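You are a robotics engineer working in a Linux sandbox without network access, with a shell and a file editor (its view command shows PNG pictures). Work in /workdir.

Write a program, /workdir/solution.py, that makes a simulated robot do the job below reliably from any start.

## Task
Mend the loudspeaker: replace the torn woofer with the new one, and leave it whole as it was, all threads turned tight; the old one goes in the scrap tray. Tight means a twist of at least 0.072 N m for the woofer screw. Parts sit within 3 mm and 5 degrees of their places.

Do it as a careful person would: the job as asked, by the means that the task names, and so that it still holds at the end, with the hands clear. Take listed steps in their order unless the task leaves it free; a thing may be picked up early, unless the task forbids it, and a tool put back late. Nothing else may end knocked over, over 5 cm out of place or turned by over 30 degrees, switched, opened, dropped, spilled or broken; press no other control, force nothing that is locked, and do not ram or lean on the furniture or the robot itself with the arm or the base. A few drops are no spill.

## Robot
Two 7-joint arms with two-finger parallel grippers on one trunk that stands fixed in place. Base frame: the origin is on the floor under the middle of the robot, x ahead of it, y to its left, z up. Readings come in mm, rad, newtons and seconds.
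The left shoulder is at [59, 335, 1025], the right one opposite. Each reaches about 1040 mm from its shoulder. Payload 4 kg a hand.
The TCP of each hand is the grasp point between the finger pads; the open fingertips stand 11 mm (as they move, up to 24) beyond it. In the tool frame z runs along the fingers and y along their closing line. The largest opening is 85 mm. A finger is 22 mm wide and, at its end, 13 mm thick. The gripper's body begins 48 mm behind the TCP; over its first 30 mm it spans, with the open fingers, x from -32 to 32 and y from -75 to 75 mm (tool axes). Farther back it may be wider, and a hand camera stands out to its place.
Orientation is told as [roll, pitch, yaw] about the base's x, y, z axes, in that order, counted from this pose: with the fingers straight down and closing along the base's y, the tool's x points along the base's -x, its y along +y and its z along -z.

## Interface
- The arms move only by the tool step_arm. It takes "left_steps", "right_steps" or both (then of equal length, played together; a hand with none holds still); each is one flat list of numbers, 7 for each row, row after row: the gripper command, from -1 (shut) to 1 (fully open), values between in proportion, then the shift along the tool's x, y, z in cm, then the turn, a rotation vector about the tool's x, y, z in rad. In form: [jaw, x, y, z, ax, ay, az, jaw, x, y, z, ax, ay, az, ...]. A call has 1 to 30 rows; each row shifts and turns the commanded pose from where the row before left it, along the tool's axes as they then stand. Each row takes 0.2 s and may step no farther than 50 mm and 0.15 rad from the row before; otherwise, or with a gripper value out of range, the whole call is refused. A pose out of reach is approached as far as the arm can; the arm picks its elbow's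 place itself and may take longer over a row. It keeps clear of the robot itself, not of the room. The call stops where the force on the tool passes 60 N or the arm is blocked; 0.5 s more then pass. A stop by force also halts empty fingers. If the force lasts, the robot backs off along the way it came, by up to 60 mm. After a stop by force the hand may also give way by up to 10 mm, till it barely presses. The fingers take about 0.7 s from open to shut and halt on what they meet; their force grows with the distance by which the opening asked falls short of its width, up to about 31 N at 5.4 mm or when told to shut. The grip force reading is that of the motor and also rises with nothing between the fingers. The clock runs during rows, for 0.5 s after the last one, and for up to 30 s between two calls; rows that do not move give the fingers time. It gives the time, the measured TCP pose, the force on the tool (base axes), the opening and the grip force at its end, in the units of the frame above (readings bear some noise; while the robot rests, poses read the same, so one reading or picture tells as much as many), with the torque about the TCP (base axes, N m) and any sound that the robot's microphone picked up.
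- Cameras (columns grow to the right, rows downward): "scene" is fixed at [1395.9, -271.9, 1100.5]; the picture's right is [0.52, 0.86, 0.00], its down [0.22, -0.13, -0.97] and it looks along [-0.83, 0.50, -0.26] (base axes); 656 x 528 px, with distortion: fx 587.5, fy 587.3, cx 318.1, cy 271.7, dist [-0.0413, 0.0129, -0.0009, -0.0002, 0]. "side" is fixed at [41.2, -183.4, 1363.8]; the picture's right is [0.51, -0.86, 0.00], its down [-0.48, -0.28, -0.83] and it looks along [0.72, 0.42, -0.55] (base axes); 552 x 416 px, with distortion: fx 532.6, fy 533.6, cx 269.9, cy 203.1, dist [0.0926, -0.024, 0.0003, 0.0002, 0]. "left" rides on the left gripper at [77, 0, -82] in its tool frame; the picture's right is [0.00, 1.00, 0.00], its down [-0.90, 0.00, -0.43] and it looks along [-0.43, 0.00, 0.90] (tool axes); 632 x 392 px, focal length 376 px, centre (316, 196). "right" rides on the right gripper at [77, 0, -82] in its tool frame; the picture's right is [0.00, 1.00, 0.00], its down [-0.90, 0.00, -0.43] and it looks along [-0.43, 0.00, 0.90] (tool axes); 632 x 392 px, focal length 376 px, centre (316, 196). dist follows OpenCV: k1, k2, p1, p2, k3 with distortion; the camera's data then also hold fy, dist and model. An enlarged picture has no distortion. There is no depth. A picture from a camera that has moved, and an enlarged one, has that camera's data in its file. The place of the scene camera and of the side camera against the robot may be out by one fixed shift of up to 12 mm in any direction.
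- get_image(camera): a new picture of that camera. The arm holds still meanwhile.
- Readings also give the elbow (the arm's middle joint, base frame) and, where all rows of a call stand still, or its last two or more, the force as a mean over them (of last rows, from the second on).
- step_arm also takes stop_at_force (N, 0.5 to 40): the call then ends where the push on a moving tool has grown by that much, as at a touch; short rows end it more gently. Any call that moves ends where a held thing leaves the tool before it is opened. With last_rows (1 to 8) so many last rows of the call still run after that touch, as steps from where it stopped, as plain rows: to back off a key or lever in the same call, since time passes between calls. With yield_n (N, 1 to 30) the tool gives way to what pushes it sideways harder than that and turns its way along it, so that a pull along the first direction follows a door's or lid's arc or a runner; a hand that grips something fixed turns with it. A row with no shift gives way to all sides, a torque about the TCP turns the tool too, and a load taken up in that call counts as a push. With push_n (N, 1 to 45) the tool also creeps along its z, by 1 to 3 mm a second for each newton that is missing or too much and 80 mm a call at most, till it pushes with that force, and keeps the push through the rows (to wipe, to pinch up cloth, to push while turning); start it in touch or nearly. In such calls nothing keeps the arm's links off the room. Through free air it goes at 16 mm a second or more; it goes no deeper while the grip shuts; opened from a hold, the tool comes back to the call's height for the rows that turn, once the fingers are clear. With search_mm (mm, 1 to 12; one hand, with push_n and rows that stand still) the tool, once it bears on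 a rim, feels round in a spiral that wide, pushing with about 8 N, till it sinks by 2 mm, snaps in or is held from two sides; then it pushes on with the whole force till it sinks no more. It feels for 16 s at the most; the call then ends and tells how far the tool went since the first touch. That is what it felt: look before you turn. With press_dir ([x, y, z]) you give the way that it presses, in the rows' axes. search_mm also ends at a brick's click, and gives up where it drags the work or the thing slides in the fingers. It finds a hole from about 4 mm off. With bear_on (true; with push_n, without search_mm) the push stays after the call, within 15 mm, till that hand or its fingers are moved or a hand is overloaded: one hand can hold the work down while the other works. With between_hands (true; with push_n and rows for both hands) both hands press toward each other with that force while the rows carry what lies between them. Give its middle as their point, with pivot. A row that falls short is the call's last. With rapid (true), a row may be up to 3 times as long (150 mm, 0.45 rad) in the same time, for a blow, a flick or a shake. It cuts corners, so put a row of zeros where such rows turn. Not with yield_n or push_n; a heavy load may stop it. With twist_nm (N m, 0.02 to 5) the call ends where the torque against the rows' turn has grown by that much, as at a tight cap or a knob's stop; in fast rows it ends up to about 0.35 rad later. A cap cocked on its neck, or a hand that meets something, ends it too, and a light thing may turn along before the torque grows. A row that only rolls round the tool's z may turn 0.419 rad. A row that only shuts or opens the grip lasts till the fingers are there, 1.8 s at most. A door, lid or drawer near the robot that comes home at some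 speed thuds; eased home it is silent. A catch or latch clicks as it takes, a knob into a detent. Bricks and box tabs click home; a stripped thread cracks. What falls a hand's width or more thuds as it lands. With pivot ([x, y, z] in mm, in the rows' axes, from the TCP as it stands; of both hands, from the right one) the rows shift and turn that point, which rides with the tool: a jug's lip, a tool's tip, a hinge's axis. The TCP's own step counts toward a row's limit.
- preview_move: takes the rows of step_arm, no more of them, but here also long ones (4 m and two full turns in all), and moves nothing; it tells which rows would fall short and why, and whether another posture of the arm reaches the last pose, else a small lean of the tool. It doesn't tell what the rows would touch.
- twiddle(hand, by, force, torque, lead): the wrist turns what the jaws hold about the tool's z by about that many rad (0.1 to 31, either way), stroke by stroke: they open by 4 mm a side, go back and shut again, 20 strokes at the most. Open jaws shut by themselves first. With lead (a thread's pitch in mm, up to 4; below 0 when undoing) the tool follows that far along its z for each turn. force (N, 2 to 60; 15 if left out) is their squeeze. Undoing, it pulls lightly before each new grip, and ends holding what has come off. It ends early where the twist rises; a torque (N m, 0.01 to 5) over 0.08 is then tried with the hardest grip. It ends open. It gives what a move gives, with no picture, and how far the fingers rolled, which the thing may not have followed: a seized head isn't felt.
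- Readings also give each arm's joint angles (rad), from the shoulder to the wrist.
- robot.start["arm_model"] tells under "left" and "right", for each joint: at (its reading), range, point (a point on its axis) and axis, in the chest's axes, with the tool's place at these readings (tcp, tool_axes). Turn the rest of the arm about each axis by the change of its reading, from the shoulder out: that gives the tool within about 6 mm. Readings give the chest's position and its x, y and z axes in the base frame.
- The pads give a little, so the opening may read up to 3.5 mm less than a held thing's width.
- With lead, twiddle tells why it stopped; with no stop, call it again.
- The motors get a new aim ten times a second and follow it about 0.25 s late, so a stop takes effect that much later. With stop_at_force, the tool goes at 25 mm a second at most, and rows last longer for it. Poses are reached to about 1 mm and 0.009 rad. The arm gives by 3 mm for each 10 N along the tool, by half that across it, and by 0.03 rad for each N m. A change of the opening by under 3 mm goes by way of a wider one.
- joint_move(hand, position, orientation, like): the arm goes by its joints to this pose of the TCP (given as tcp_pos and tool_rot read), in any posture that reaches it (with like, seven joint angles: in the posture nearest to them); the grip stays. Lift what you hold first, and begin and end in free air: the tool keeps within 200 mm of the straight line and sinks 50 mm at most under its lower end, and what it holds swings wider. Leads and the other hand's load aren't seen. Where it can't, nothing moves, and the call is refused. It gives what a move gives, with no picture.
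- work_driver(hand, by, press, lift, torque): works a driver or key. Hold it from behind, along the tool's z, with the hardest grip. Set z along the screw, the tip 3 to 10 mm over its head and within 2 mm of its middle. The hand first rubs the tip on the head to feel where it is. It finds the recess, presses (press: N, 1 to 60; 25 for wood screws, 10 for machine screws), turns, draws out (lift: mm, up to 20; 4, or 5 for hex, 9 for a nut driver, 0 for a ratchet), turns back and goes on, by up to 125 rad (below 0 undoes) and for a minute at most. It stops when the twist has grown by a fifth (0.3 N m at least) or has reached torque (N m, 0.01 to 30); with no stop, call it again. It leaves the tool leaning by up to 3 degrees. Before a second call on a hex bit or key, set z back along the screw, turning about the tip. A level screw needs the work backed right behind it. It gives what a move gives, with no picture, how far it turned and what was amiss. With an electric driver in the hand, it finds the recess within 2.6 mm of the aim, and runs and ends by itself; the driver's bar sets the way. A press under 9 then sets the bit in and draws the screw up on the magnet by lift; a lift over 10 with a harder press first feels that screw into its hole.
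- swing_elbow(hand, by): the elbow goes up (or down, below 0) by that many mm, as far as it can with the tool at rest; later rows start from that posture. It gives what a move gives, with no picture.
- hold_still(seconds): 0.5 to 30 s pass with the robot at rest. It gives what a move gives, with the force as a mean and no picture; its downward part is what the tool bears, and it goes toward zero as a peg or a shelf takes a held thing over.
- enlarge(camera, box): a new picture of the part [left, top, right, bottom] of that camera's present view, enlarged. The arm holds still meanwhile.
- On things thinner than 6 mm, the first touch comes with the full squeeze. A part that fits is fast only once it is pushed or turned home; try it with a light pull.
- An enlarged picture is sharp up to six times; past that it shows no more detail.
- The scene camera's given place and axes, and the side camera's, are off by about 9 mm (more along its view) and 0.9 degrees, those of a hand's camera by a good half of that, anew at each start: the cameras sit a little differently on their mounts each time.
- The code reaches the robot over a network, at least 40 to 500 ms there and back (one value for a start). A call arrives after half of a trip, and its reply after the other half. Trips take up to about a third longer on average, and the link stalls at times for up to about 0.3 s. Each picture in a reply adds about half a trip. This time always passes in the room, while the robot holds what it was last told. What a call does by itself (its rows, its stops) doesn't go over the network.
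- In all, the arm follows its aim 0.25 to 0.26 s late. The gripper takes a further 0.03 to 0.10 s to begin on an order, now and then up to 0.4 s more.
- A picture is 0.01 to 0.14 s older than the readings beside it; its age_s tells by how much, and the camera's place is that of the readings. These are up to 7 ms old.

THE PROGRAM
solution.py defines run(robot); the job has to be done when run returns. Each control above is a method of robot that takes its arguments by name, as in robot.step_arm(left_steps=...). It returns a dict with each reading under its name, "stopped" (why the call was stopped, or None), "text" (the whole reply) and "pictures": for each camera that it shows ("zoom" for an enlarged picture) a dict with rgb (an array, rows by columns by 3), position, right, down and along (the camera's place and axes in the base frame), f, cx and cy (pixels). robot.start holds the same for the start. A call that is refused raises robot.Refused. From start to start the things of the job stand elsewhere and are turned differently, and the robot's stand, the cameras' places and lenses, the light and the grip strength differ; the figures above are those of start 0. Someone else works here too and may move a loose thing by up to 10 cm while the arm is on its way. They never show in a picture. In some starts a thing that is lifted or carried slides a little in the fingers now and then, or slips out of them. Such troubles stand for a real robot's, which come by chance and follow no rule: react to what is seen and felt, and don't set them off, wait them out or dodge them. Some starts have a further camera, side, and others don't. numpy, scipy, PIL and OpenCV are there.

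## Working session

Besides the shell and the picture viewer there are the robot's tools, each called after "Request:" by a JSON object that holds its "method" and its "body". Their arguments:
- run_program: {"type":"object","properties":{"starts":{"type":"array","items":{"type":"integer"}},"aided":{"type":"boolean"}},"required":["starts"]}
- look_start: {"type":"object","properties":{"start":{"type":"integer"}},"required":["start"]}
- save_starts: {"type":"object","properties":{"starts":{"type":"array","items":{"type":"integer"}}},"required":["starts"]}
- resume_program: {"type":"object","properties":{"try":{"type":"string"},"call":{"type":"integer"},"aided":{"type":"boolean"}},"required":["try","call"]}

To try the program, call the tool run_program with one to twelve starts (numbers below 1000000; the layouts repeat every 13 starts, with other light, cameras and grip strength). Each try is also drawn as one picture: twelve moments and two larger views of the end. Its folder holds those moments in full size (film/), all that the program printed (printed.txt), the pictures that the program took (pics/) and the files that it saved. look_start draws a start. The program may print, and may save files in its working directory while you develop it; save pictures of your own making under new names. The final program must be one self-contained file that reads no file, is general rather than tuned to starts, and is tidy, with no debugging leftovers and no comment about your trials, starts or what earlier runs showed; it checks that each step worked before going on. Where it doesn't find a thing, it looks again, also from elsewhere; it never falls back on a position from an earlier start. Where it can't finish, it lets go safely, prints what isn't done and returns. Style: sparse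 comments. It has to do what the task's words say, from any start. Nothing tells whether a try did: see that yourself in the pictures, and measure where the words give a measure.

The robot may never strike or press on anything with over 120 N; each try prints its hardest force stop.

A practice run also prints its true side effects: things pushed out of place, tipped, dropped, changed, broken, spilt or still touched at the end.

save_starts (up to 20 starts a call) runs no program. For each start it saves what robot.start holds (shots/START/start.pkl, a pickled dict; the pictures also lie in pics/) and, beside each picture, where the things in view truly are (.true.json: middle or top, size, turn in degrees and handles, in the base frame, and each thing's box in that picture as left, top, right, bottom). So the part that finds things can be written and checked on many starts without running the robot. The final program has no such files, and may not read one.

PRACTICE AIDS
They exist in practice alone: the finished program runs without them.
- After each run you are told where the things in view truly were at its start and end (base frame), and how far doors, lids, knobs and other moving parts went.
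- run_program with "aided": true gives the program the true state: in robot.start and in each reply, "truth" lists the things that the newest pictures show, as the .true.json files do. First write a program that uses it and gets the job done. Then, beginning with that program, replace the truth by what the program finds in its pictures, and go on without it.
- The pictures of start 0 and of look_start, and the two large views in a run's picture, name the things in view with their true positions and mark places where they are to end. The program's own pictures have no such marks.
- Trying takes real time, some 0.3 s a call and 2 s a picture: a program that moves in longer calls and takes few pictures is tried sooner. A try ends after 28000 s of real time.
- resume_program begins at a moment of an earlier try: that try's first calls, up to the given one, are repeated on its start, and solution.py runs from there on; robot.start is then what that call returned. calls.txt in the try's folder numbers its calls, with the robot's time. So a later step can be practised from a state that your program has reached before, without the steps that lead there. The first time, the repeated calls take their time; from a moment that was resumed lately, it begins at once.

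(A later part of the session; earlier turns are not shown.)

View /workdir/view/a.png

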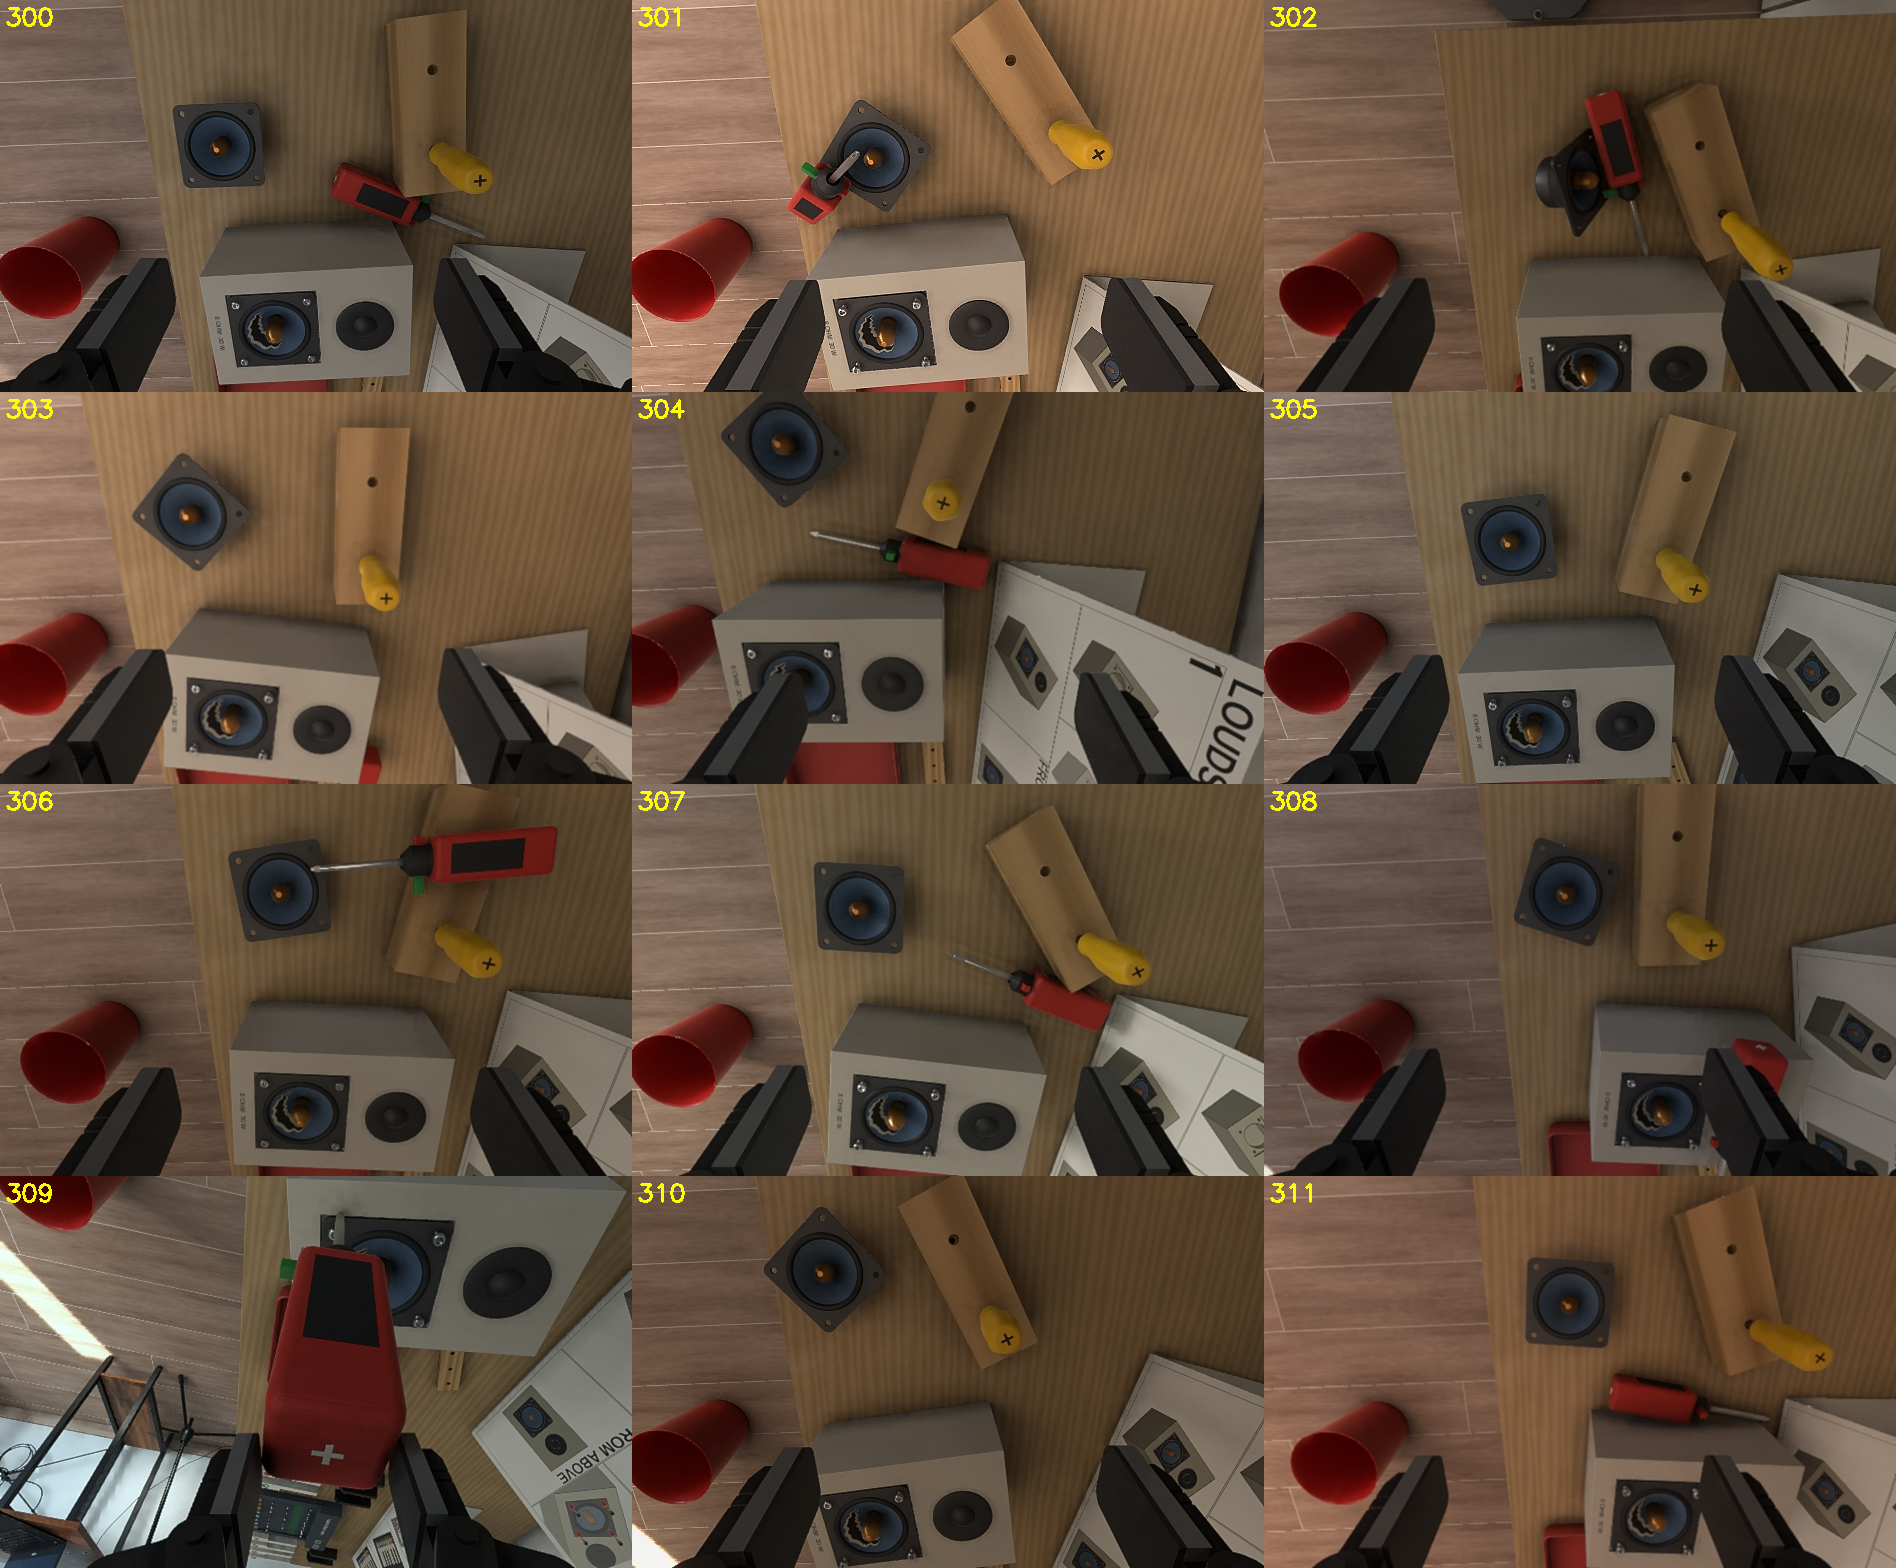

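```bash
cd /workdir; ls; wc -l src/*.py solution.py; cat dev/build.sh; ls runs | tail -5
```

```text
dev
pics
runs
shots
solution.py
src
src_driver
src_fingers
src_v37
src_v42
src_v45
start0
view
   100 src/a_geo.py
   197 src/b_vis.py
   129 src/c_arm.py
   727 src/d_job.py
  1153 solution.py
  2306 total
#!/bin/bash
cd /workdir
cat src/[a-z]_*.py > solution.py
[ "$1" = debug ] && cat dev/shim.py >> solution.py
[ -n "$2" ] && cat "$2" >> solution.py
python -c "import runpy; runpy.run_path('solution.py')" && wc -l solution.py
051_start307
051_start308
051_start309
051_start310
051_start311
```

```bash
cd /workdir; cat src/d_job.py
```

```text
class Job:
    LOOKOUTS = [(0, 0), (0, -150), (-110, -40), (130, -20), (0, 130), (130, -170), (-110, -190)]
    CALIBRATION = [(15, 0, 0, 280, 316, 90), (15, 15, 0, 175, 316, 120), (15, -20, 0, 200, 500, 70),
                   (60, 0, 20, 280, 110, 90), (100, 15, 0, 190, 130, 100), (100, -20, 0, 280, 316, 230),
                   (150, 0, -20, 270, 530, 110), (190, 10, 0, 165, 316, 60), (190, -20, 0, 260, 200, 170)]
    HEAD_IN_HAND = np.array([4.5, 0.0, 17.5])
    HAND_REST = np.array([430.0, 200.0, 1150.0]), attitude(0.3)
    HELPER_REST = np.array([350.0, -430.0, 1150.0]), attitude(-1.0)

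    def __init__(self, robot):
        self.robot = robot
        self.hand, self.helper = Arm(robot, 'left', 1), Arm(robot, 'right', -1)
        self.mount, self.table = Mount(), 740.0
        self.cabinet = self.dock = self.tip = self.driver_axes = self.scrap = None
        self.green_side, self.parked = 1, []
        self.leftmost = self.hand.aim[0][1] + 70

    # Looking

    def picture(self):
        return View(self.robot.get_image(camera='left')['pictures']['left'], self.mount)

    def enlarged(self, point, reach):
        (position, R), mount, lens = self.hand.pose(), self.mount, self.robot.start['pictures']['left']
        v = (CAMERA_AXES.T @ (R.T @ (point - position) - mount.seat) - mount.shift) @ rot(mount.turn)
        size = np.array(lens['rgb'].shape[1::-1])
        half = np.clip(reach * lens['f'] / v[2], 33, size.min() / 2)
        column, row = np.clip([lens['cx'], lens['cy']] + lens['f'] * v[:2] / v[2], half, size - half)
        box = [int(column - half), int(row - half), int(column + half), int(row + half)]
        return View(self.robot.enlarge(camera='left', box=box)['pictures']['zoom'], self.mount)

    @staticmethod
    def viewpoint(point, R, distance, column=316, row=120):
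        """The hand's pose from which point shows at that pixel."""
        ray = CAMERA_AXES @ [(column - 316) / 376, (row - 196) / 376, 1]
        return point - R @ (CAMERA_AT + distance * ray / np.linalg.norm(ray)), R

    def travel(self, pose, point=FINGERTIPS, clear=255, slack=15):
        """Go to a pose with point at least that high above the table on the way."""
        hand, z, (position, R) = self.hand, self.table + clear, pose
        over = position + max(0.0, z - (position + R @ point)[2]) * UP
        hand.go(hand.above(point, z), hand.reachable(over, R, point), hand.reachable(position, R, point), slack=slack)

    def overhead(self, point, lean=15, turn=0.0):
        """An attitude with the camera on the far side, from where it looks nearly straight down."""
        toward = radial(point) + turn
        return attitude(toward + np.pi, lean * DEG, toward)

    def scan(self, name, near, height, find):
        """Look from one place after another round near, till find gives the thing's place."""
        for dx, dy in self.LOOKOUTS:
            middle = np.array([near[0] + dx, min(near[1] + dy, self.leftmost), self.table + height])
            far = apart(middle, SHOULDER)
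            if far > 730 and height < CABINET_HEIGHT:
                pose = self.viewpoint(middle, self.overhead(middle, 28), 350)
            else:
                R = attitude(radial(middle) + 0.5, max(-15, (far - 520) / 10) * DEG)
                pose = self.viewpoint(middle, R, 480 - 0.75 * height, row=150)
            self.travel(pose, slack=200)
            place = find(self.picture(), middle)
            if place:
                return place
        raise Trouble(f'{name} is nowhere to be seen')

    def scan_for(self, name, near, height, outline, yaws, grain, enough):
        def find(view, middle):
            place = view.search(outline, middle, 330 - 0.6 * height, yaws, grain)
            return place if place.support > enough else None

        return self.scan(name, near, height, find)

    def spot(self, view, outline, place, enough, yaws, grain=2.0):
        """The place in view of a thing last seen at place, which may have been moved since; else None."""
        found = view.settle(outline, place, (4, 1.5, 1))
        if found.support < enough:
            found = view.search(outline, place.origin, 130, yaws, grain)
        return found if found.support >= enough else None

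    def find_cabinet(self, outline=CABINET, overhead=False):
        yaws = np.arange(0, 360, 6) * DEG
        for attempt in range(4):
            if self.cabinet is None or attempt > 1 and not self.hand.holding:
                self.cabinet = self.scan_for('the loudspeaker', (620, 70), CABINET_HEIGHT, outline, yaws, 3, 0.5)
            middle = self.cabinet.at(0, 40)
            if self.hand.holding == 'driver':
                R = self.upright(radial(middle) + 0.4 + 0.1 * attempt)
                position, R = self.viewpoint(middle, R, 340, 505, 100)
                position[2] = max(position[2], middle[2] + 45 - (R @ self.tip)[2])
                self.travel((position, R), self.tip, CABINET_HEIGHT + 45, slack=60)
            else:
                R = self.overhead(middle) if overhead else attitude(radial(middle) + 0.5, 14 * DEG)
                self.travel(self.viewpoint(middle, R, 250 + 40 * attempt), clear=CABINET_HEIGHT + 70, slack=60)
            view = self.picture()
            found = self.spot(view, outline, self.cabinet, 0.4, yaws)
            if found:
                moved, self.cabinet = apart(found.origin, self.cabinet.origin), found
                if moved < 25:
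                    return view
        raise Trouble('the loudspeaker cannot be made out')

    def cabinet_stayed(self, view):
        """Follow the cabinet's small shifts in a view that shows only a part of it."""
        old, new = self.cabinet, view.settle(BOX, self.cabinet, (4, 1.5, 1))
        if new.support < 0.07 or apart(new.origin, old.origin) > 3:
            return False
        share = min(0.5, new.support)
        self.cabinet = Place(old.origin + share * (new.origin - old.origin), old.yaw + share * (new.yaw - old.yaw))
        return True

    def find_driver(self):
        """The driver stands in its block and shows a white cross on its red top."""
        def find(view, middle):
            rgb, points = view.from_above(middle, 260, 1.0)
            red = np.nan_to_num(rgb[..., 0] - 1.7 * rgb[..., 1] - 10) > 0
            ring = np.float32([[9 < np.hypot(x, y) < 13 for x in range(-13, 14)] for y in range(-13, 14)])
            pale = np.nan_to_num(rgb[..., 1])
            score = cv2.blur(pale, (5, 5)) - cv2.filter2D(pale, -1, ring / ring.sum())
            score *= cv2.filter2D(np.float32(red), -1, ring / ring.sum()) > 0.9
            if score.max() < 30:
                return None
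            best = points.reshape(-1, 3)[score.argmax()]
            place = self.enlarged(best, 35).search(CROSS, best, 8, np.arange(0, 90, 15) * DEG, 0.5)
            return place if place.support > 0.7 else None

        place = self.scan('the electric driver', (370, 190), BLOCK_HEIGHT - HOLE_DEPTH + DRIVER_LENGTH, find)
        self.dock = Place(level(place.origin, self.table + BLOCK_HEIGHT), wrap(place.yaw, np.pi / 2))
        return place.origin

    def calibrate(self):
        """Find the camera's true seat and the table's height from several views of the cross on the driver."""
        for _ in range(3):
            self.mount = Mount()
            cross, sights, levers, gaps = self.find_driver(), [], [], []
            for yaw, tilt, roll, distance, column, row in self.CALIBRATION:
                R = rot((radial(cross) + 0.35 + yaw * DEG) * UP) @ rot(-tilt * DEG * Y) @ rot(roll * DEG * X) @ FLIP
                self.hand.go(self.viewpoint(cross, R, distance, column, row), slack=60)
                view = self.enlarged(cross, 35)
                levers.append(np.c_[view.tool_axes, -X, -Y])
                gaps.append(view.eye - self.hand.pose()[0])
                place = view.search(CROSS, cross, 25, np.arange(0, 90, 15) * DEG, 0.5)
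                if place.support > 0.7:
                    sights.append((view, (view.pixel(place.origin) - view.centre) / view.f))

            def misses(n):
                seen = [((n[6:] - v.eye) @ v.axes - n[:3]) @ rot(n[3:6]) for v, _ in sights]
                errors = [p[:2] - slope * p[2] for p, (_, slope) in zip(seen, sights)]
                return np.concatenate(errors + [n[:3] / 40, n[3:6] / 0.08])

            result = least_squares(misses, [0, 0, 0, 0, 0, 0, *cross], x_scale='jac')
            if len(sights) >= 8 and abs(result.fun[:-6]).max() < 0.7:
                told = least_squares(lambda n: np.ravel(levers @ n - gaps), [*CAMERA_AT, 0, 0], loss='soft_l1',
                                     f_scale=0.2).x
                self.mount = Mount(told[:3], level(told[3:], 0), result.x[:3], result.x[3:6])
                cross = result.x[6:] + self.mount.bias
                self.table = cross[2] - DRIVER_LENGTH + HOLE_DEPTH - BLOCK_HEIGHT
                self.dock = Place(level(cross, self.table + BLOCK_HEIGHT), self.dock.yaw)
                return
        raise Trouble("the hand's camera could not be calibrated")

    # Moving

    def get_ready(self):
        """Both arms go to rest with their elbows up, the right one first."""
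        for arm, (position, R) in (self.helper, self.HELPER_REST), (self.hand, self.HAND_REST):
            arm.go(arm.above(ZERO, 1130))
            like = [-arm.sense * radial(position, arm.shoulder), 0.3, 0, 1.3, 0, 1.5, 2.4]
            arm.reading = self.robot.joint_move(hand=arm.side, position=position.tolist(), like=like,
                                                orientation=rotvec(R @ FLIP).tolist())
            arm.aim = arm.pose()

    def room(self, position, R):
        """How far the hand in that pose keeps from the things on the table and from the arm's limits."""
        balls = position + HAND_BALLS[:, :3] @ R.T
        boxes = [(self.cabinet, (0, 40, 0), (75, 115)), (self.dock, (42, 0, 0), (95, 35)),
                 (self.dock, (0, 0, 156), (22, 26)), (self.dock, (84, 0, 126), (15, 15))]
        roll = self.hand.yaw_and_swing(position, R)[0] - radial(position)
        gaps = [self.hand.spare_reach(position, R), 100 * (roll - 0.2)]
        for place, top, half in boxes:
            offsets = (balls - place.origin) @ place.R - top
            outside = np.maximum(0, np.c_[abs(offsets[:, :2]) - half, offsets[:, 2]])
            gaps += list(np.linalg.norm(outside, axis=1) - HAND_BALLS[:, 3])
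        return min(gaps)

    def roomiest(self, attitudes, *targets):
        """The first attitude that leaves room with the fingertips at those targets, else the one that leaves most."""
        return max(attitudes, key=lambda R: min(12, *(self.room(target - R @ FINGERTIPS, R) for target in targets)))

    def feed(self, point, goal, R, height, slack, force):
        """Lower a held thing's point from that height to goal, trying a little aside wherever it stops short."""
        hand = self.hand
        for offset in around(0.8, 13):
            hand.put(point, goal - offset + height * UP, R, 0.4)
            hand.feel(-(height + 1) * UP, force, 1.2)
            short = hand.at(point)[2] - goal[2]
            if short < slack:
                return True
            height = short + 2
            hand.rise(2.5)
        return False

    # The driver

    def upright(self, yaw):
        """The hand's attitude at that yaw that holds the driver straight up."""
        return rot((yaw + np.pi) * UP) @ self.driver_axes.T

    def measure_driver(self, view):
        tip, R = view.in_room(self.tip, self.driver_axes)
        grip = tip + DRIVER_GRIP * R[:, 2]
        guesses = [(slide, tilt) for slide in (0, -8, 8, -16, 16, -24, -32) for tilt in (0, -7, 7, -14, 14, -22, 22)]
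        for slide, tilt in sorted(guesses, key=lambda guess: np.hypot(*guess)):
            Q = R @ rot(tilt * DEG * Y)
            tip, Q, support = view.settle_free(PANEL, grip + (slide - DRIVER_GRIP) * Q[:, 2], Q, (4, 1.5, 0.7), 0.02)
            if support > 0.85:
                self.tip, self.driver_axes = view.in_hand(tip, Q)
                return
        self.hand.play()  # a fresh reading tells whether it has slipped out
        raise Trouble('the driver is not in the hand as it should be')

    def take_driver(self):
        """Grip the driver and raise it, its shaft still in the block."""
        hand = self.hand
        for attempt in range(4):
            if attempt > 1:
                self.find_driver()
            R = attitude(self.dock.yaw + np.pi, 24 * DEG)
            tip = self.dock.at(z=-HOLE_DEPTH)
            hand.set_jaw(70)
            self.travel((tip + (DRIVER_LENGTH + 27) * UP, R))
            tip, axes, support = self.picture().settle_free(DRIVER, tip, self.dock.R, (6, 2, 0.7), 0.02)
            if support < 0.7:
                continue
            grip = tip + DRIVER_GRIP * axes[:, 2]
            self.dock = Place(level(tip + HOLE_DEPTH * axes[:, 2], self.dock.origin[2]), bearing(axes[:, 0]))
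            R = attitude(self.dock.yaw + np.pi, 24 * DEG)
            hand.go((grip + 46 * UP, R))
            if hand.feel(-44 * UP, 5, 5):
                continue
            hand.put(ZERO, grip, R, 0.7, 3)
            if not 38 < hand.grip(0, 5) < 47:
                hand.grip(70)
                continue
            hand.holding = 'driver'
            position, R = hand.pose()
            self.tip, self.driver_axes = R.T @ (tip - position), R.T @ axes
            hand.rise(HOLE_DEPTH - 25, 12)
            return
        raise Trouble('the driver could not be taken')

    def turn_in_dock(self, yaw):
        self.measure_driver(self.picture())
        now = wrap(bearing(self.hand.aim[1] @ -self.driver_axes[:, 0]) - np.pi / 2) + np.pi / 2
        turns = [self.upright(angle) for angle in np.linspace(now, yaw, 2 + int(abs(yaw - now) / 0.12))]
        self.hand.go(*[(self.dock.at(z=-25) - R @ self.tip, R) for R in turns])

    def draw_driver(self):
        hand = self.hand
        hand.go(hand.above(self.tip, self.dock.origin[2] + 30), step=12)
        hand.go((self.dock.at(30, -90, 30) - hand.aim[1] @ self.tip, None), step=25)

    def dock_driver(self):
        """Bring the driver's shaft into its hole."""
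        hand = self.hand
        for attempt, reach in enumerate((10, 30, 110, 30)):
            R = self.upright(self.dock.yaw + np.pi)
            position, R = self.viewpoint(self.dock.origin, R, 310 + 30 * (attempt % 3), 150, 50)
            position[2] = max(position[2], self.dock.origin[2] + 40 - (R @ self.tip)[2])
            self.travel((position, R), self.tip, CABINET_HEIGHT + 35)
            self.measure_driver(self.picture())
            hole = self.enlarged(self.dock.origin, 30 + reach).search(BLOCK_HOLE, self.dock.origin, reach, [0], 0.5)
            if hole.support < 0.6:
                continue
            self.dock = Place(hole.origin, self.dock.yaw)
            R = self.upright(self.dock.yaw + np.pi)
            hand.go((hole.at(z=35) - R @ self.tip, R))
            self.measure_driver(self.picture())
< truncated lines 277-409 >
... the upright screw whose top is near that spot of the cabinet; gives its tip in the hand's axes."""
        hand = self.hand
        for attempt in range(6):
            hand.set_jaw(24)
            self.find_cabinet()
            head = self.cabinet.at(*spot)
            R = self.screw_attitude(head)
            self.travel((head + 14 * UP - R @ self.HEAD_IN_HAND, R), clear=CABINET_HEIGHT + 45)
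            head = self.see_head(head, min(6 + 3 * attempt, 15))
            if head is None:
                continue
            hand.put(self.HEAD_IN_HAND, head + 10 * UP, R, 1.5, 2)
            if hand.feel(-8 * UP, 3, 3):
                continue
            hand.put(self.HEAD_IN_HAND, head, R, 0.7)
            if 7.5 < hand.grip(0) < 10.5:
                hand.holding = 'screw'
                position, R = hand.pose()
                tip = R.T @ (head - SCREW_LENGTH * UP - position) * [1, 0, 1]
                with suppress(Slipped):
                    caught = hand.feel(12 * UP, 6, 3)
                    if caught:
                        hand.play(hand.turned(tip, 0.9, 0.08))
                        caught = hand.feel(12 * UP, 6, 3)
                    if not caught:
                        hand.go(hand.above(tip, self.cabinet.origin[2] + 22), step=15)
                        return tip
            self.release_screw()
        raise Trouble('a screw could not be picked up')

    def screw_lean(self, grip):
        """How the screw held at grip leans, as a turn from upright; none if that is slight or unclear."""
        view = self.enlarged(grip, 20)
        facing = rot(bearing(view.eye - grip) * UP)
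        fits = [view.settle_free(SCREW, grip + shift - SCREW_GRIP * R[:, 2], R, (0.9, 0.5, 0.25), 0.3)
                for R in (facing @ rot(tilt * DEG * Y) for tilt in (0, -11, 11)) for shift in around(1.5, 13)]
        _, R, support = max(fits, key=lambda fit: fit[2] - 0.5 * np.hypot(*fit[1][:2, 2]))
        lean = np.cross(UP, R[:, 2])
        return lean * (support > 0.6 and np.linalg.norm(lean) > 4 * DEG)

    def carry_screw(self, tip, spot):
        """Bring the screw over that spot of the cabinet; gives its tip, the spot's place and the hand's attitude."""
        goal = self.cabinet.at(*spot)
        R = self.screw_attitude(goal)
        self.travel((level(goal, self.cabinet.origin[2] + 10) - R @ tip, R), tip, CABINET_HEIGHT + 22)
        lean = rot(self.screw_lean(self.hand.at(tip) + SCREW_GRIP * UP))
        return tip + SCREW_GRIP * R.T @ (UP - lean @ UP), goal, lean.T @ R

    def release_screw(self):
        self.hand.release(24, 14, 7)

    def park_screw(self, corner):
        """Stand the undone screw on the cabinet, beside the tweeter; gives the spot of its top."""
        hand = self.hand
        tip, spot, R = self.carry_screw(self.pick_screw((*corner, LOOSE_HEAD)), PARKING[corner])
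        hand.put(tip, spot + 3 * UP, R, 1.5, 2)
        if not hand.feel(-7 * UP, 1.5, 0.7):
            raise Trouble('a screw could not be set down')
        self.release_screw()
        head = self.see_head(spot + SCREW_LENGTH * UP)
        if head is None:
            raise Slipped('the screw did not stay upright')
        return self.cabinet.local(head)

    def insert_screw(self, spot, corner):
        for _ in range(3):
            tip, goal, R = self.carry_screw(self.pick_screw(spot), (*corner, LOOSE_HEAD - SCREW_LENGTH))
            if not self.feed(tip, goal, R, 9, 1.5, 1.5):
                raise Trouble('a screw did not go into its hole')
            self.release_screw()
            head = self.see_head(goal + SCREW_LENGTH * UP)
            if head is not None and apart(head, goal) < 1.8:
                return
            spot = (*corner, LOOSE_HEAD + 3)
        raise Trouble('a screw does not sit in its hole')

    # The woofers

    def woofer_stands(self, view, place):
        """A standing woofer shows its blue cone, at the height that fits what is under it."""
        x, y, z = self.cabinet.local(place.origin)
        ground = 0 if abs(x) < 75 and abs(y - 40) < 115 else -CABINET_HEIGHT
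        height = FLANGE if np.hypot(x, y) < 8 else ground + WOOFER_HEIGHT
        red, _, blue = view.sample(view.pixel(place.origin + 0.8 * CONE[None, :, :3])).T
        return abs(z - height) < 5 and np.mean(blue > 1.15 * red) > 0.4

    def find_woofer(self, near):
        """Find a stray woofer on the table or on the loudspeaker, and tip it upright if it lies on its side."""
        def wanted(place):
            if self.scrap is None:
                return self.cabinet.local(place.origin)[0] > -110
            return apart(place.origin, self.scrap) > 110

        def find(view, middle):
            def places(outline, heights, yaws):
                spots = [level(middle + offset, self.table + z) for offset in around(85, 13) for z in heights]
                return filter(wanted, (view.search(outline, spot, 62, yaws, 2.5) for spot in spots))

            heights = WOOFER_HEIGHT, CABINET_HEIGHT + FLANGE, CABINET_HEIGHT + WOOFER_HEIGHT
            standing = best_of((place for place in places(CONE, heights, [0]) if self.woofer_stands(view, place)), 0.4)
            return standing or best_of(places(LYING_WOOFER, [LYING_HEIGHT], np.arange(0, 360, 10) * DEG), 0.45)

        for _ in range(4):
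            place = self.scan('the woofer', near, WOOFER_HEIGHT, find)
            if place.origin[2] > self.table + LYING_HEIGHT + 1:
                return place
            self.tip_upright(place)
            near = place.at(-65)
        raise Trouble('the woofer could not be set upright')

    def tip_upright(self, lying):
        """Push the upper edge of the flange back over the magnet; the plug passes between the fingers."""
        hand, start, end = self.hand, lying.at(8, 0, 27), lying.at(-52, 0, 27)
        R = self.roomiest([attitude(lying.yaw + turn * DEG, lean * DEG, lying.yaw + toward * DEG)
                           for lean in (0, 15) for toward in range(0, 360, 90) for turn in (0, 180)], start, end)
        hand.set_jaw(34)
        self.travel((start + 40 * UP - R @ FINGERTIPS, R))
        if not hand.feel(-40 * UP, 3, 4):
            hand.feel(end - start, 8, 4)
        hand.rise(40)

    def lift_woofer(self, outline, place, attitude_for):
        """Take a woofer by its plug; gives its middle and axes in the hand's axes."""
        hand, yaws = self.hand, np.arange(0, 90, 6) * DEG
        for attempt in range(6):
            R = self.roomiest([rot(turn * DEG * UP) @ attitude_for(place) for turn in (0, 90, -90)], place.origin)
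            hand.set_jaw(34)
            self.travel((place.at(z=36 + 60 * (attempt % 2)) - R @ FINGERTIPS, R))
            view = self.picture()
            found = best_of([self.spot(view, outline, Place(place.at(z=z), place.yaw), 0.45, yaws) for z in (0, 3.5)])
            if not found:
                if attempt:
                    place = self.find_woofer(place.origin)
                continue
            moved, place = apart(found.origin, place.origin), found
            if moved > 6:
                continue
            hand.go((place.at(z=24) - R @ FINGERTIPS, R), step=15)
            if hand.feel(-20 * UP, 4, 4):
                continue
            hand.put(FINGERTIPS, place.at(z=2), R, 0.6, 3)
            if not 16 < hand.grip(0) < 23:
                hand.grip(34)
                continue
            hand.holding = 'woofer'
            position, R = hand.pose()
            held = R.T @ (place.origin - position), R.T @ place.R
            if hand.feel(12 * UP, 14, 3):
                raise Trouble('the woofer does not come free')
            hand.rise(50, 10)
            return held
        raise Trouble('the woofer could not be taken')

    def measure_woofer(self, view, held):
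        origin, R, support = view.settle_free(WOOFER, *view.in_room(*held), (5, 1.5, 0.7), 0.05)
        if support < 0.4:
            raise Slipped('the woofer is not in the hand as it should be')
        return view.in_hand(origin, R)

    def carry(self, point, target, R):
        z = self.table + CABINET_HEIGHT + SCREW_LENGTH + WOOFER_HEIGHT + 18
        self.hand.go(self.hand.above(point, z), (level(target, z) - R @ point, R), step=25)

    def set_down(self):
        """Lower whatever is held till it touches, and let go of it."""
        hand = self.hand
        if hand.holding:
            hand.feel((self.table - hand.at(FINGERTIPS)[2]) * UP, 3, 3)
        hand.release(min(85, hand.read('width') + 15), 20)

    def lay_in_tray(self, held, tray):
        hand = self.hand
        for _ in range(3):
            goal = level(tray.origin - 18 * heading(radial(tray.origin)), self.table + TRAY_FLOOR + WOOFER_HEIGHT)
            R = self.overhead(goal, 28)
            self.carry(held[0], goal, R)
            hand.go((goal + 70 * UP - R @ held[0], R), step=25)
            found = self.spot(self.picture(), TRAY, tray, 0.25, np.arange(0, 90, 6) * DEG, 3)
            if found and apart(found.origin, tray.origin) < 15:
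                hand.feel(-62 * UP, 4, 5)
                hand.feel(-14 * UP, 3, 2)
                hand.release(34, 45)
                return
            tray = found or tray
        raise Trouble('the scrap tray cannot be made out')

    def scrap_old_woofer(self):
        hand, yaws = self.hand, np.arange(0, 90, 6) * DEG
        tray = self.scan_for('the scrap tray', self.cabinet.origin + [190, -20, 0], TRAY_HEIGHT, TRAY, yaws, 3, 0.45)
        self.find_cabinet(overhead=True)
        old = Place(self.cabinet.at(z=FLANGE), self.cabinet.yaw)
        for _ in range(3):
            with suppress(Slipped):
                self.lay_in_tray(self.lift_woofer(CONE, old, lambda place: self.overhead(place.origin, 28)), tray)
            near = hand.at(FINGERTIPS)
            hand.set_jaw(85)
            self.travel(self.viewpoint(tray.origin, self.overhead(tray.origin, 28), 350), slack=200)
            view = self.picture()
            tray = self.spot(view, TRAY, tray, 0.25, yaws, 3) or tray
            red, _, blue = view.from_above(tray.origin, 62, 2)[0].T
            if np.mean(red < 1.45 * blue) > 0.1:
                self.scrap = tray.origin
                return
            self.find_cabinet(BOX, overhead=True)
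            old = self.find_woofer(near)
        raise Trouble('the torn woofer could not be brought to the tray')

    def seat_woofer(self, held):
        hand, nominal = self.hand, self.overhead(self.cabinet.origin)

        def square(held):
            yaw = bearing(nominal @ held[1][:, 0])
            return rot((yaw + wrap(self.cabinet.yaw - yaw, np.pi / 2)) * UP) @ held[1].T

        for attempt in range(4):
            self.carry(held[0], self.cabinet.origin, square(held))
            view = self.picture()
            held = self.measure_woofer(view, held)
            found = self.spot(view, BOX, self.cabinet, 0.25, self.cabinet.yaw + np.arange(-30, 31, 5) * DEG)
            if not found or apart(found.origin, self.cabinet.origin) > 2:
                self.cabinet = found or self.cabinet
                continue
            goal, R = self.cabinet.at(z=FLANGE), square(held)
            hand.put(held[0], goal + (WOOFER_HEIGHT + 5) * UP, R, 1.0, 2)
            if hand.feel((6 - WOOFER_HEIGHT) * UP, 3, 4):
                continue
            if self.feed(held[0], goal, R, 5, 0.6 + 0.15 * attempt, 2):
                hand.release(34, 45)
                return
        raise Trouble('the new woofer did not go into its seat')

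    def fit_new_woofer(self):
        yaws = np.arange(0, 90, 6) * DEG
        self.find_cabinet(OPEN_CABINET, overhead=True)
        new = self.scan_for('the new woofer', self.cabinet.origin - [220, 50, 0], WOOFER_HEIGHT, WOOFER, yaws, 2, 0.7)

        def attitude_for(place):
            return self.overhead(self.cabinet.origin, turn=wrap(place.yaw - self.cabinet.yaw, np.pi / 2))

        for attempt in range(4):
            with suppress(Slipped):
                self.seat_woofer(self.lift_woofer(WOOFER, new, attitude_for))
                view = self.find_cabinet(overhead=True)
                cone = view.settle(CONE, Place(self.cabinet.at(z=FLANGE), 0))
                centred = cone.support > 0.4 and apart(cone.origin, self.cabinet.origin) < 1.5 + 0.2 * attempt
                if centred and self.woofer_stands(view, cone):
                    return
            near = self.hand.at(FINGERTIPS)
            self.set_down()
            self.find_cabinet(BOX, overhead=True)
            new = self.find_woofer(near)
        raise Trouble('the new woofer does not sit in its place')

    # The whole job

    def find_bearings(self):
        self.get_ready()
        self.calibrate()

    def drive_screws(self, inward, drive):
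        """Work the four screws crosswise, and leave the driver as it was."""
        corners, was_inward = list(CORNERS), None
        for _ in range(3):
            with suppress(Slipped):
                self.find_cabinet()
                self.take_driver()
                was_inward = not self.green_shows() if was_inward is None else was_inward
                if corners:
                    self.set_way(inward)
                    self.draw_driver()
                    while corners:
                        drive(corners[0])
                        corners.pop(0)
                    self.dock_driver()
                self.set_way(was_inward)
                self.leave_driver()
                return
        raise Trouble('the driver keeps slipping out of the hand')

    def undo_screws(self):
        self.drive_screws(False, self.undo)

    def take_out_screws(self):
        self.parked = [self.park_screw(corner) for corner in PARKING]

    def put_in_screws(self):
        for corner in reversed(PARKING):
            self.insert_screw(self.parked.pop(), corner)

    def tighten_screws(self):
        self.drive_screws(True, self.tighten)

    def let_go(self):
        """Put down whatever is held and take both hands clear."""
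        hand, helper = self.hand, self.helper
        with suppress(Exception):
            helper.go(helper.above(ZERO, 1000), self.HELPER_REST)
        with suppress(Exception):
            if hand.holding == 'driver':
                self.dock_driver()
                self.leave_driver()
        with suppress(Exception):
            self.set_down()
        with suppress(Exception):
            hand.go(hand.above(FINGERTIPS, self.table + 270), slack=200)


def run(robot):
    job = Job(robot)
    steps = [job.find_bearings, job.undo_screws, job.take_out_screws, job.scrap_old_woofer, job.fit_new_woofer,
             job.put_in_screws, job.tighten_screws]
    try:
        while steps:
            steps[0]()
            steps.pop(0)
        print('done: the new woofer is in, its screws are tight and the torn one is in the scrap tray')
    except Exception as trouble:
        print(f'stopped: {trouble}. Not done:', ', '.join(step.__name__.replace('_', ' ') for step in steps))
    job.let_go()
```

```bash
cd /workdir; sed -n 272,412p src/d_job.py
```

```text
                continue
            self.dock = Place(hole.origin, self.dock.yaw)
            R = self.upright(self.dock.yaw + np.pi)
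            hand.go((hole.at(z=35) - R @ self.tip, R))
            self.measure_driver(self.picture())
            hand.put(self.tip, hole.at(z=3), self.upright(self.dock.yaw + np.pi), 0.6)
            if hand.feel(-28 * UP, 3, 2):
                hand.press(7, rest=2, search_mm=3)
            if hand.at(self.tip)[2] < hole.origin[2] - 20:
                hand.go(hand.above(self.tip, hole.origin[2] - 25), step=12)
                return
        raise Trouble('the driver could not be put back')

    def leave_driver(self):
        hand = self.hand
        self.turn_in_dock(self.dock.yaw + np.pi)
        hand.feel((28 - HOLE_DEPTH) * UP, 4, 4)
        hand.feel(-8 * UP, 3, 1.5)
        hand.release(68, 70)

    def green_shows(self):
        view = self.picture()
        self.measure_driver(view)
        tip, R = view.in_room(self.tip, self.driver_axes)
        for side in (1, -1):
            spots = np.array([[[0, side * y, BAR_HEIGHT + z] for y in range(24, 33)] for z in range(-6, 7, 2)])
            red, green, blue = np.nan_to_num(view.sample(view.pixel(tip + spots @ R.T))).transpose(2, 0, 1)
            if np.mean(green > 1.3 * np.maximum(red, blue) + 5) > 0.2:
                self.green_side = side
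                return True
        return False

    def set_way(self, inward):
        """The driver turns screws in while the green end of its bar is pushed in; the right hand pushes the bar."""
        hand, helper, push, R = self.hand, self.helper, heading(105 * DEG), attitude(-75 * DEG, 80 * DEG, 105 * DEG)
        for attempt in range(4):
            if self.green_shows() != inward:
                return
            side = self.green_side * (1 if inward or attempt % 2 else -1)
            self.turn_in_dock((15 if side > 0 else 195) * DEG)
            self.measure_driver(self.picture())
            bar = hand.at(self.tip + (BAR_HEIGHT - 5) * self.driver_axes[:, 2])
            outside = bar - 110 * push - R @ FINGERTIPS
            helper.set_jaw(0)
            helper.go((outside + 90 * UP, R), (outside, R))
            helper.put(FINGERTIPS, bar - 42 * push, R, 1.0, 2)
            helper.feel((17 + attempt) * push, 5, 1.5)
            helper.go((outside, R), (outside + 90 * UP, R), self.HELPER_REST)
        raise Trouble("the driver's bar could not be set")

    def seat_bit(self, corner, lowest, highest):
        """Set the bit into the screw whose head stands between those heights."""
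        hand = self.hand
        for attempt in range(3):
            if np.linalg.norm(self.tip) > DRIVER_GRIP + 15:
                self.dock_driver()
                self.leave_driver()
                self.take_driver()
                self.draw_driver()
            if attempt:
                self.measure_driver(self.find_cabinet())
            head = self.cabinet.at(*corner, highest)
            yaw = radial(head) + 0.5
            R = self.upright(yaw)
            self.travel((head + 14 * UP - R @ self.tip, R), self.tip, CABINET_HEIGHT + 35)
            for offset in around(1.0, 3):
                view = self.picture()
                self.measure_driver(view)
                if not self.cabinet_stayed(view):
                    break
                hand.put(self.tip, self.cabinet.at(*corner, highest + 4) + offset, self.upright(yaw), 0.8, 3)
                hand.press(3, rest=7)
                if self.bit_sits(corner, lowest, highest):
                    return
                hand.go(hand.above(self.tip, head[2] + 14), step=10)
        raise Trouble('the bit did not go into a screw')

    def bit_sits(self, corner, lowest, highest, within=2.6):
        tip = self.cabinet.local(self.hand.at(self.tip))
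        return apart(tip, corner) < within and lowest - 4.8 < tip[2] < highest - 1.2

    def draw_bit(self, unwind=0.0):
        hand = self.hand
        position, R = hand.aim[0], rot(unwind * UP) @ hand.aim[1]
        hand.go((position, R), (position, R), hand.reachable(position + 30 * UP, R, self.tip), step=7.5)

    def undo(self, corner):
        hand = self.hand
        for attempt in range(3):
            self.seat_bit(corner, TIGHT_HEAD, LOOSE_HEAD if attempt else TIGHT_HEAD)
            for rows in (20, 6, 6, 6):
                before = hand.at(self.tip)[2]
                hand.press(13, rest=rows)
                if hand.at(self.tip)[2] - before < 0.4:
                    break
            undone = self.bit_sits(corner, LOOSE_HEAD, LOOSE_HEAD + 2, 4.5)
            self.draw_bit()
            if undone:
                return
        raise Trouble('a screw did not come undone')

    def tighten(self, corner):
        """Run the screw down till the twist rises, then prove the twist once more: by hand, else by the motor."""
        hand = self.hand
        for attempt in range(4):
            self.seat_bit(corner, TIGHT_HEAD if attempt else LOOSE_HEAD, LOOSE_HEAD)
            if self.bit_sits(corner, LOOSE_HEAD, LOOSE_HEAD):
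                hand.press(12, rest=8)
            hand.twist(self.tip, -0.147, 0.005, 10, PROOF_TWIST)
            tight = self.bit_sits(corner, TIGHT_HEAD, TIGHT_HEAD, 4.5) and (
                hand.twist(self.tip, -0.29, 0.03, 4, PROOF_TWIST)
                or hand.twist(self.tip, -0.058, 0.004, 10, PROOF_TWIST))
            self.draw_bit(0.05)
            if tight:
                return
        raise Trouble('a screw did not come tight')

    # The screws

    def screw_attitude(self, head):
        """Beside the tweeter on the near side, the camera is swung away from the tool block."""
        x, y, _ = self.cabinet.local(head)
        return attitude(radial(head) + (1.2 if x < 0 and y > 60 else 0.5), 17 * DEG)

    def see_head(self, head, reach=6):
        """The top of an upright screw, if one shows within reach of that place."""
        view = self.enlarged(head, 14 + reach)
        rgb, points = view.from_above(head, reach + 4, 0.15)
        grey = cv2.GaussianBlur(np.nan_to_num(rgb.mean(2)), (0, 0), 1.5)
        radius = 0.15 * np.hypot(*np.mgrid[-24:25, -24:25])
        rim = cv2.erode(grey, np.uint8(abs(radius - 3.25) < 0.15))
        recess = cv2.filter2D(grey, -1, (radius < 2.3) / np.sum(radius < 2.3))
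        score = (rim - recess) / (rim + recess + 20) * (np.linalg.norm(points - head, axis=2) < reach)
        found = view.settle(SCREW_HEAD, Place(points.reshape(-1, 3)[score.argmax()], 0), (0.3, 0.2))
        return found.origin if score.max() + 0.3 * found.support > 0.24 else None

    def pick_screw(self, spot):
        """Take the upright screw whose top is near that spot of the cabinet; gives its tip in the hand's axes."""
        hand = self.hand
        for attempt in range(6):
            hand.set_jaw(24)
```

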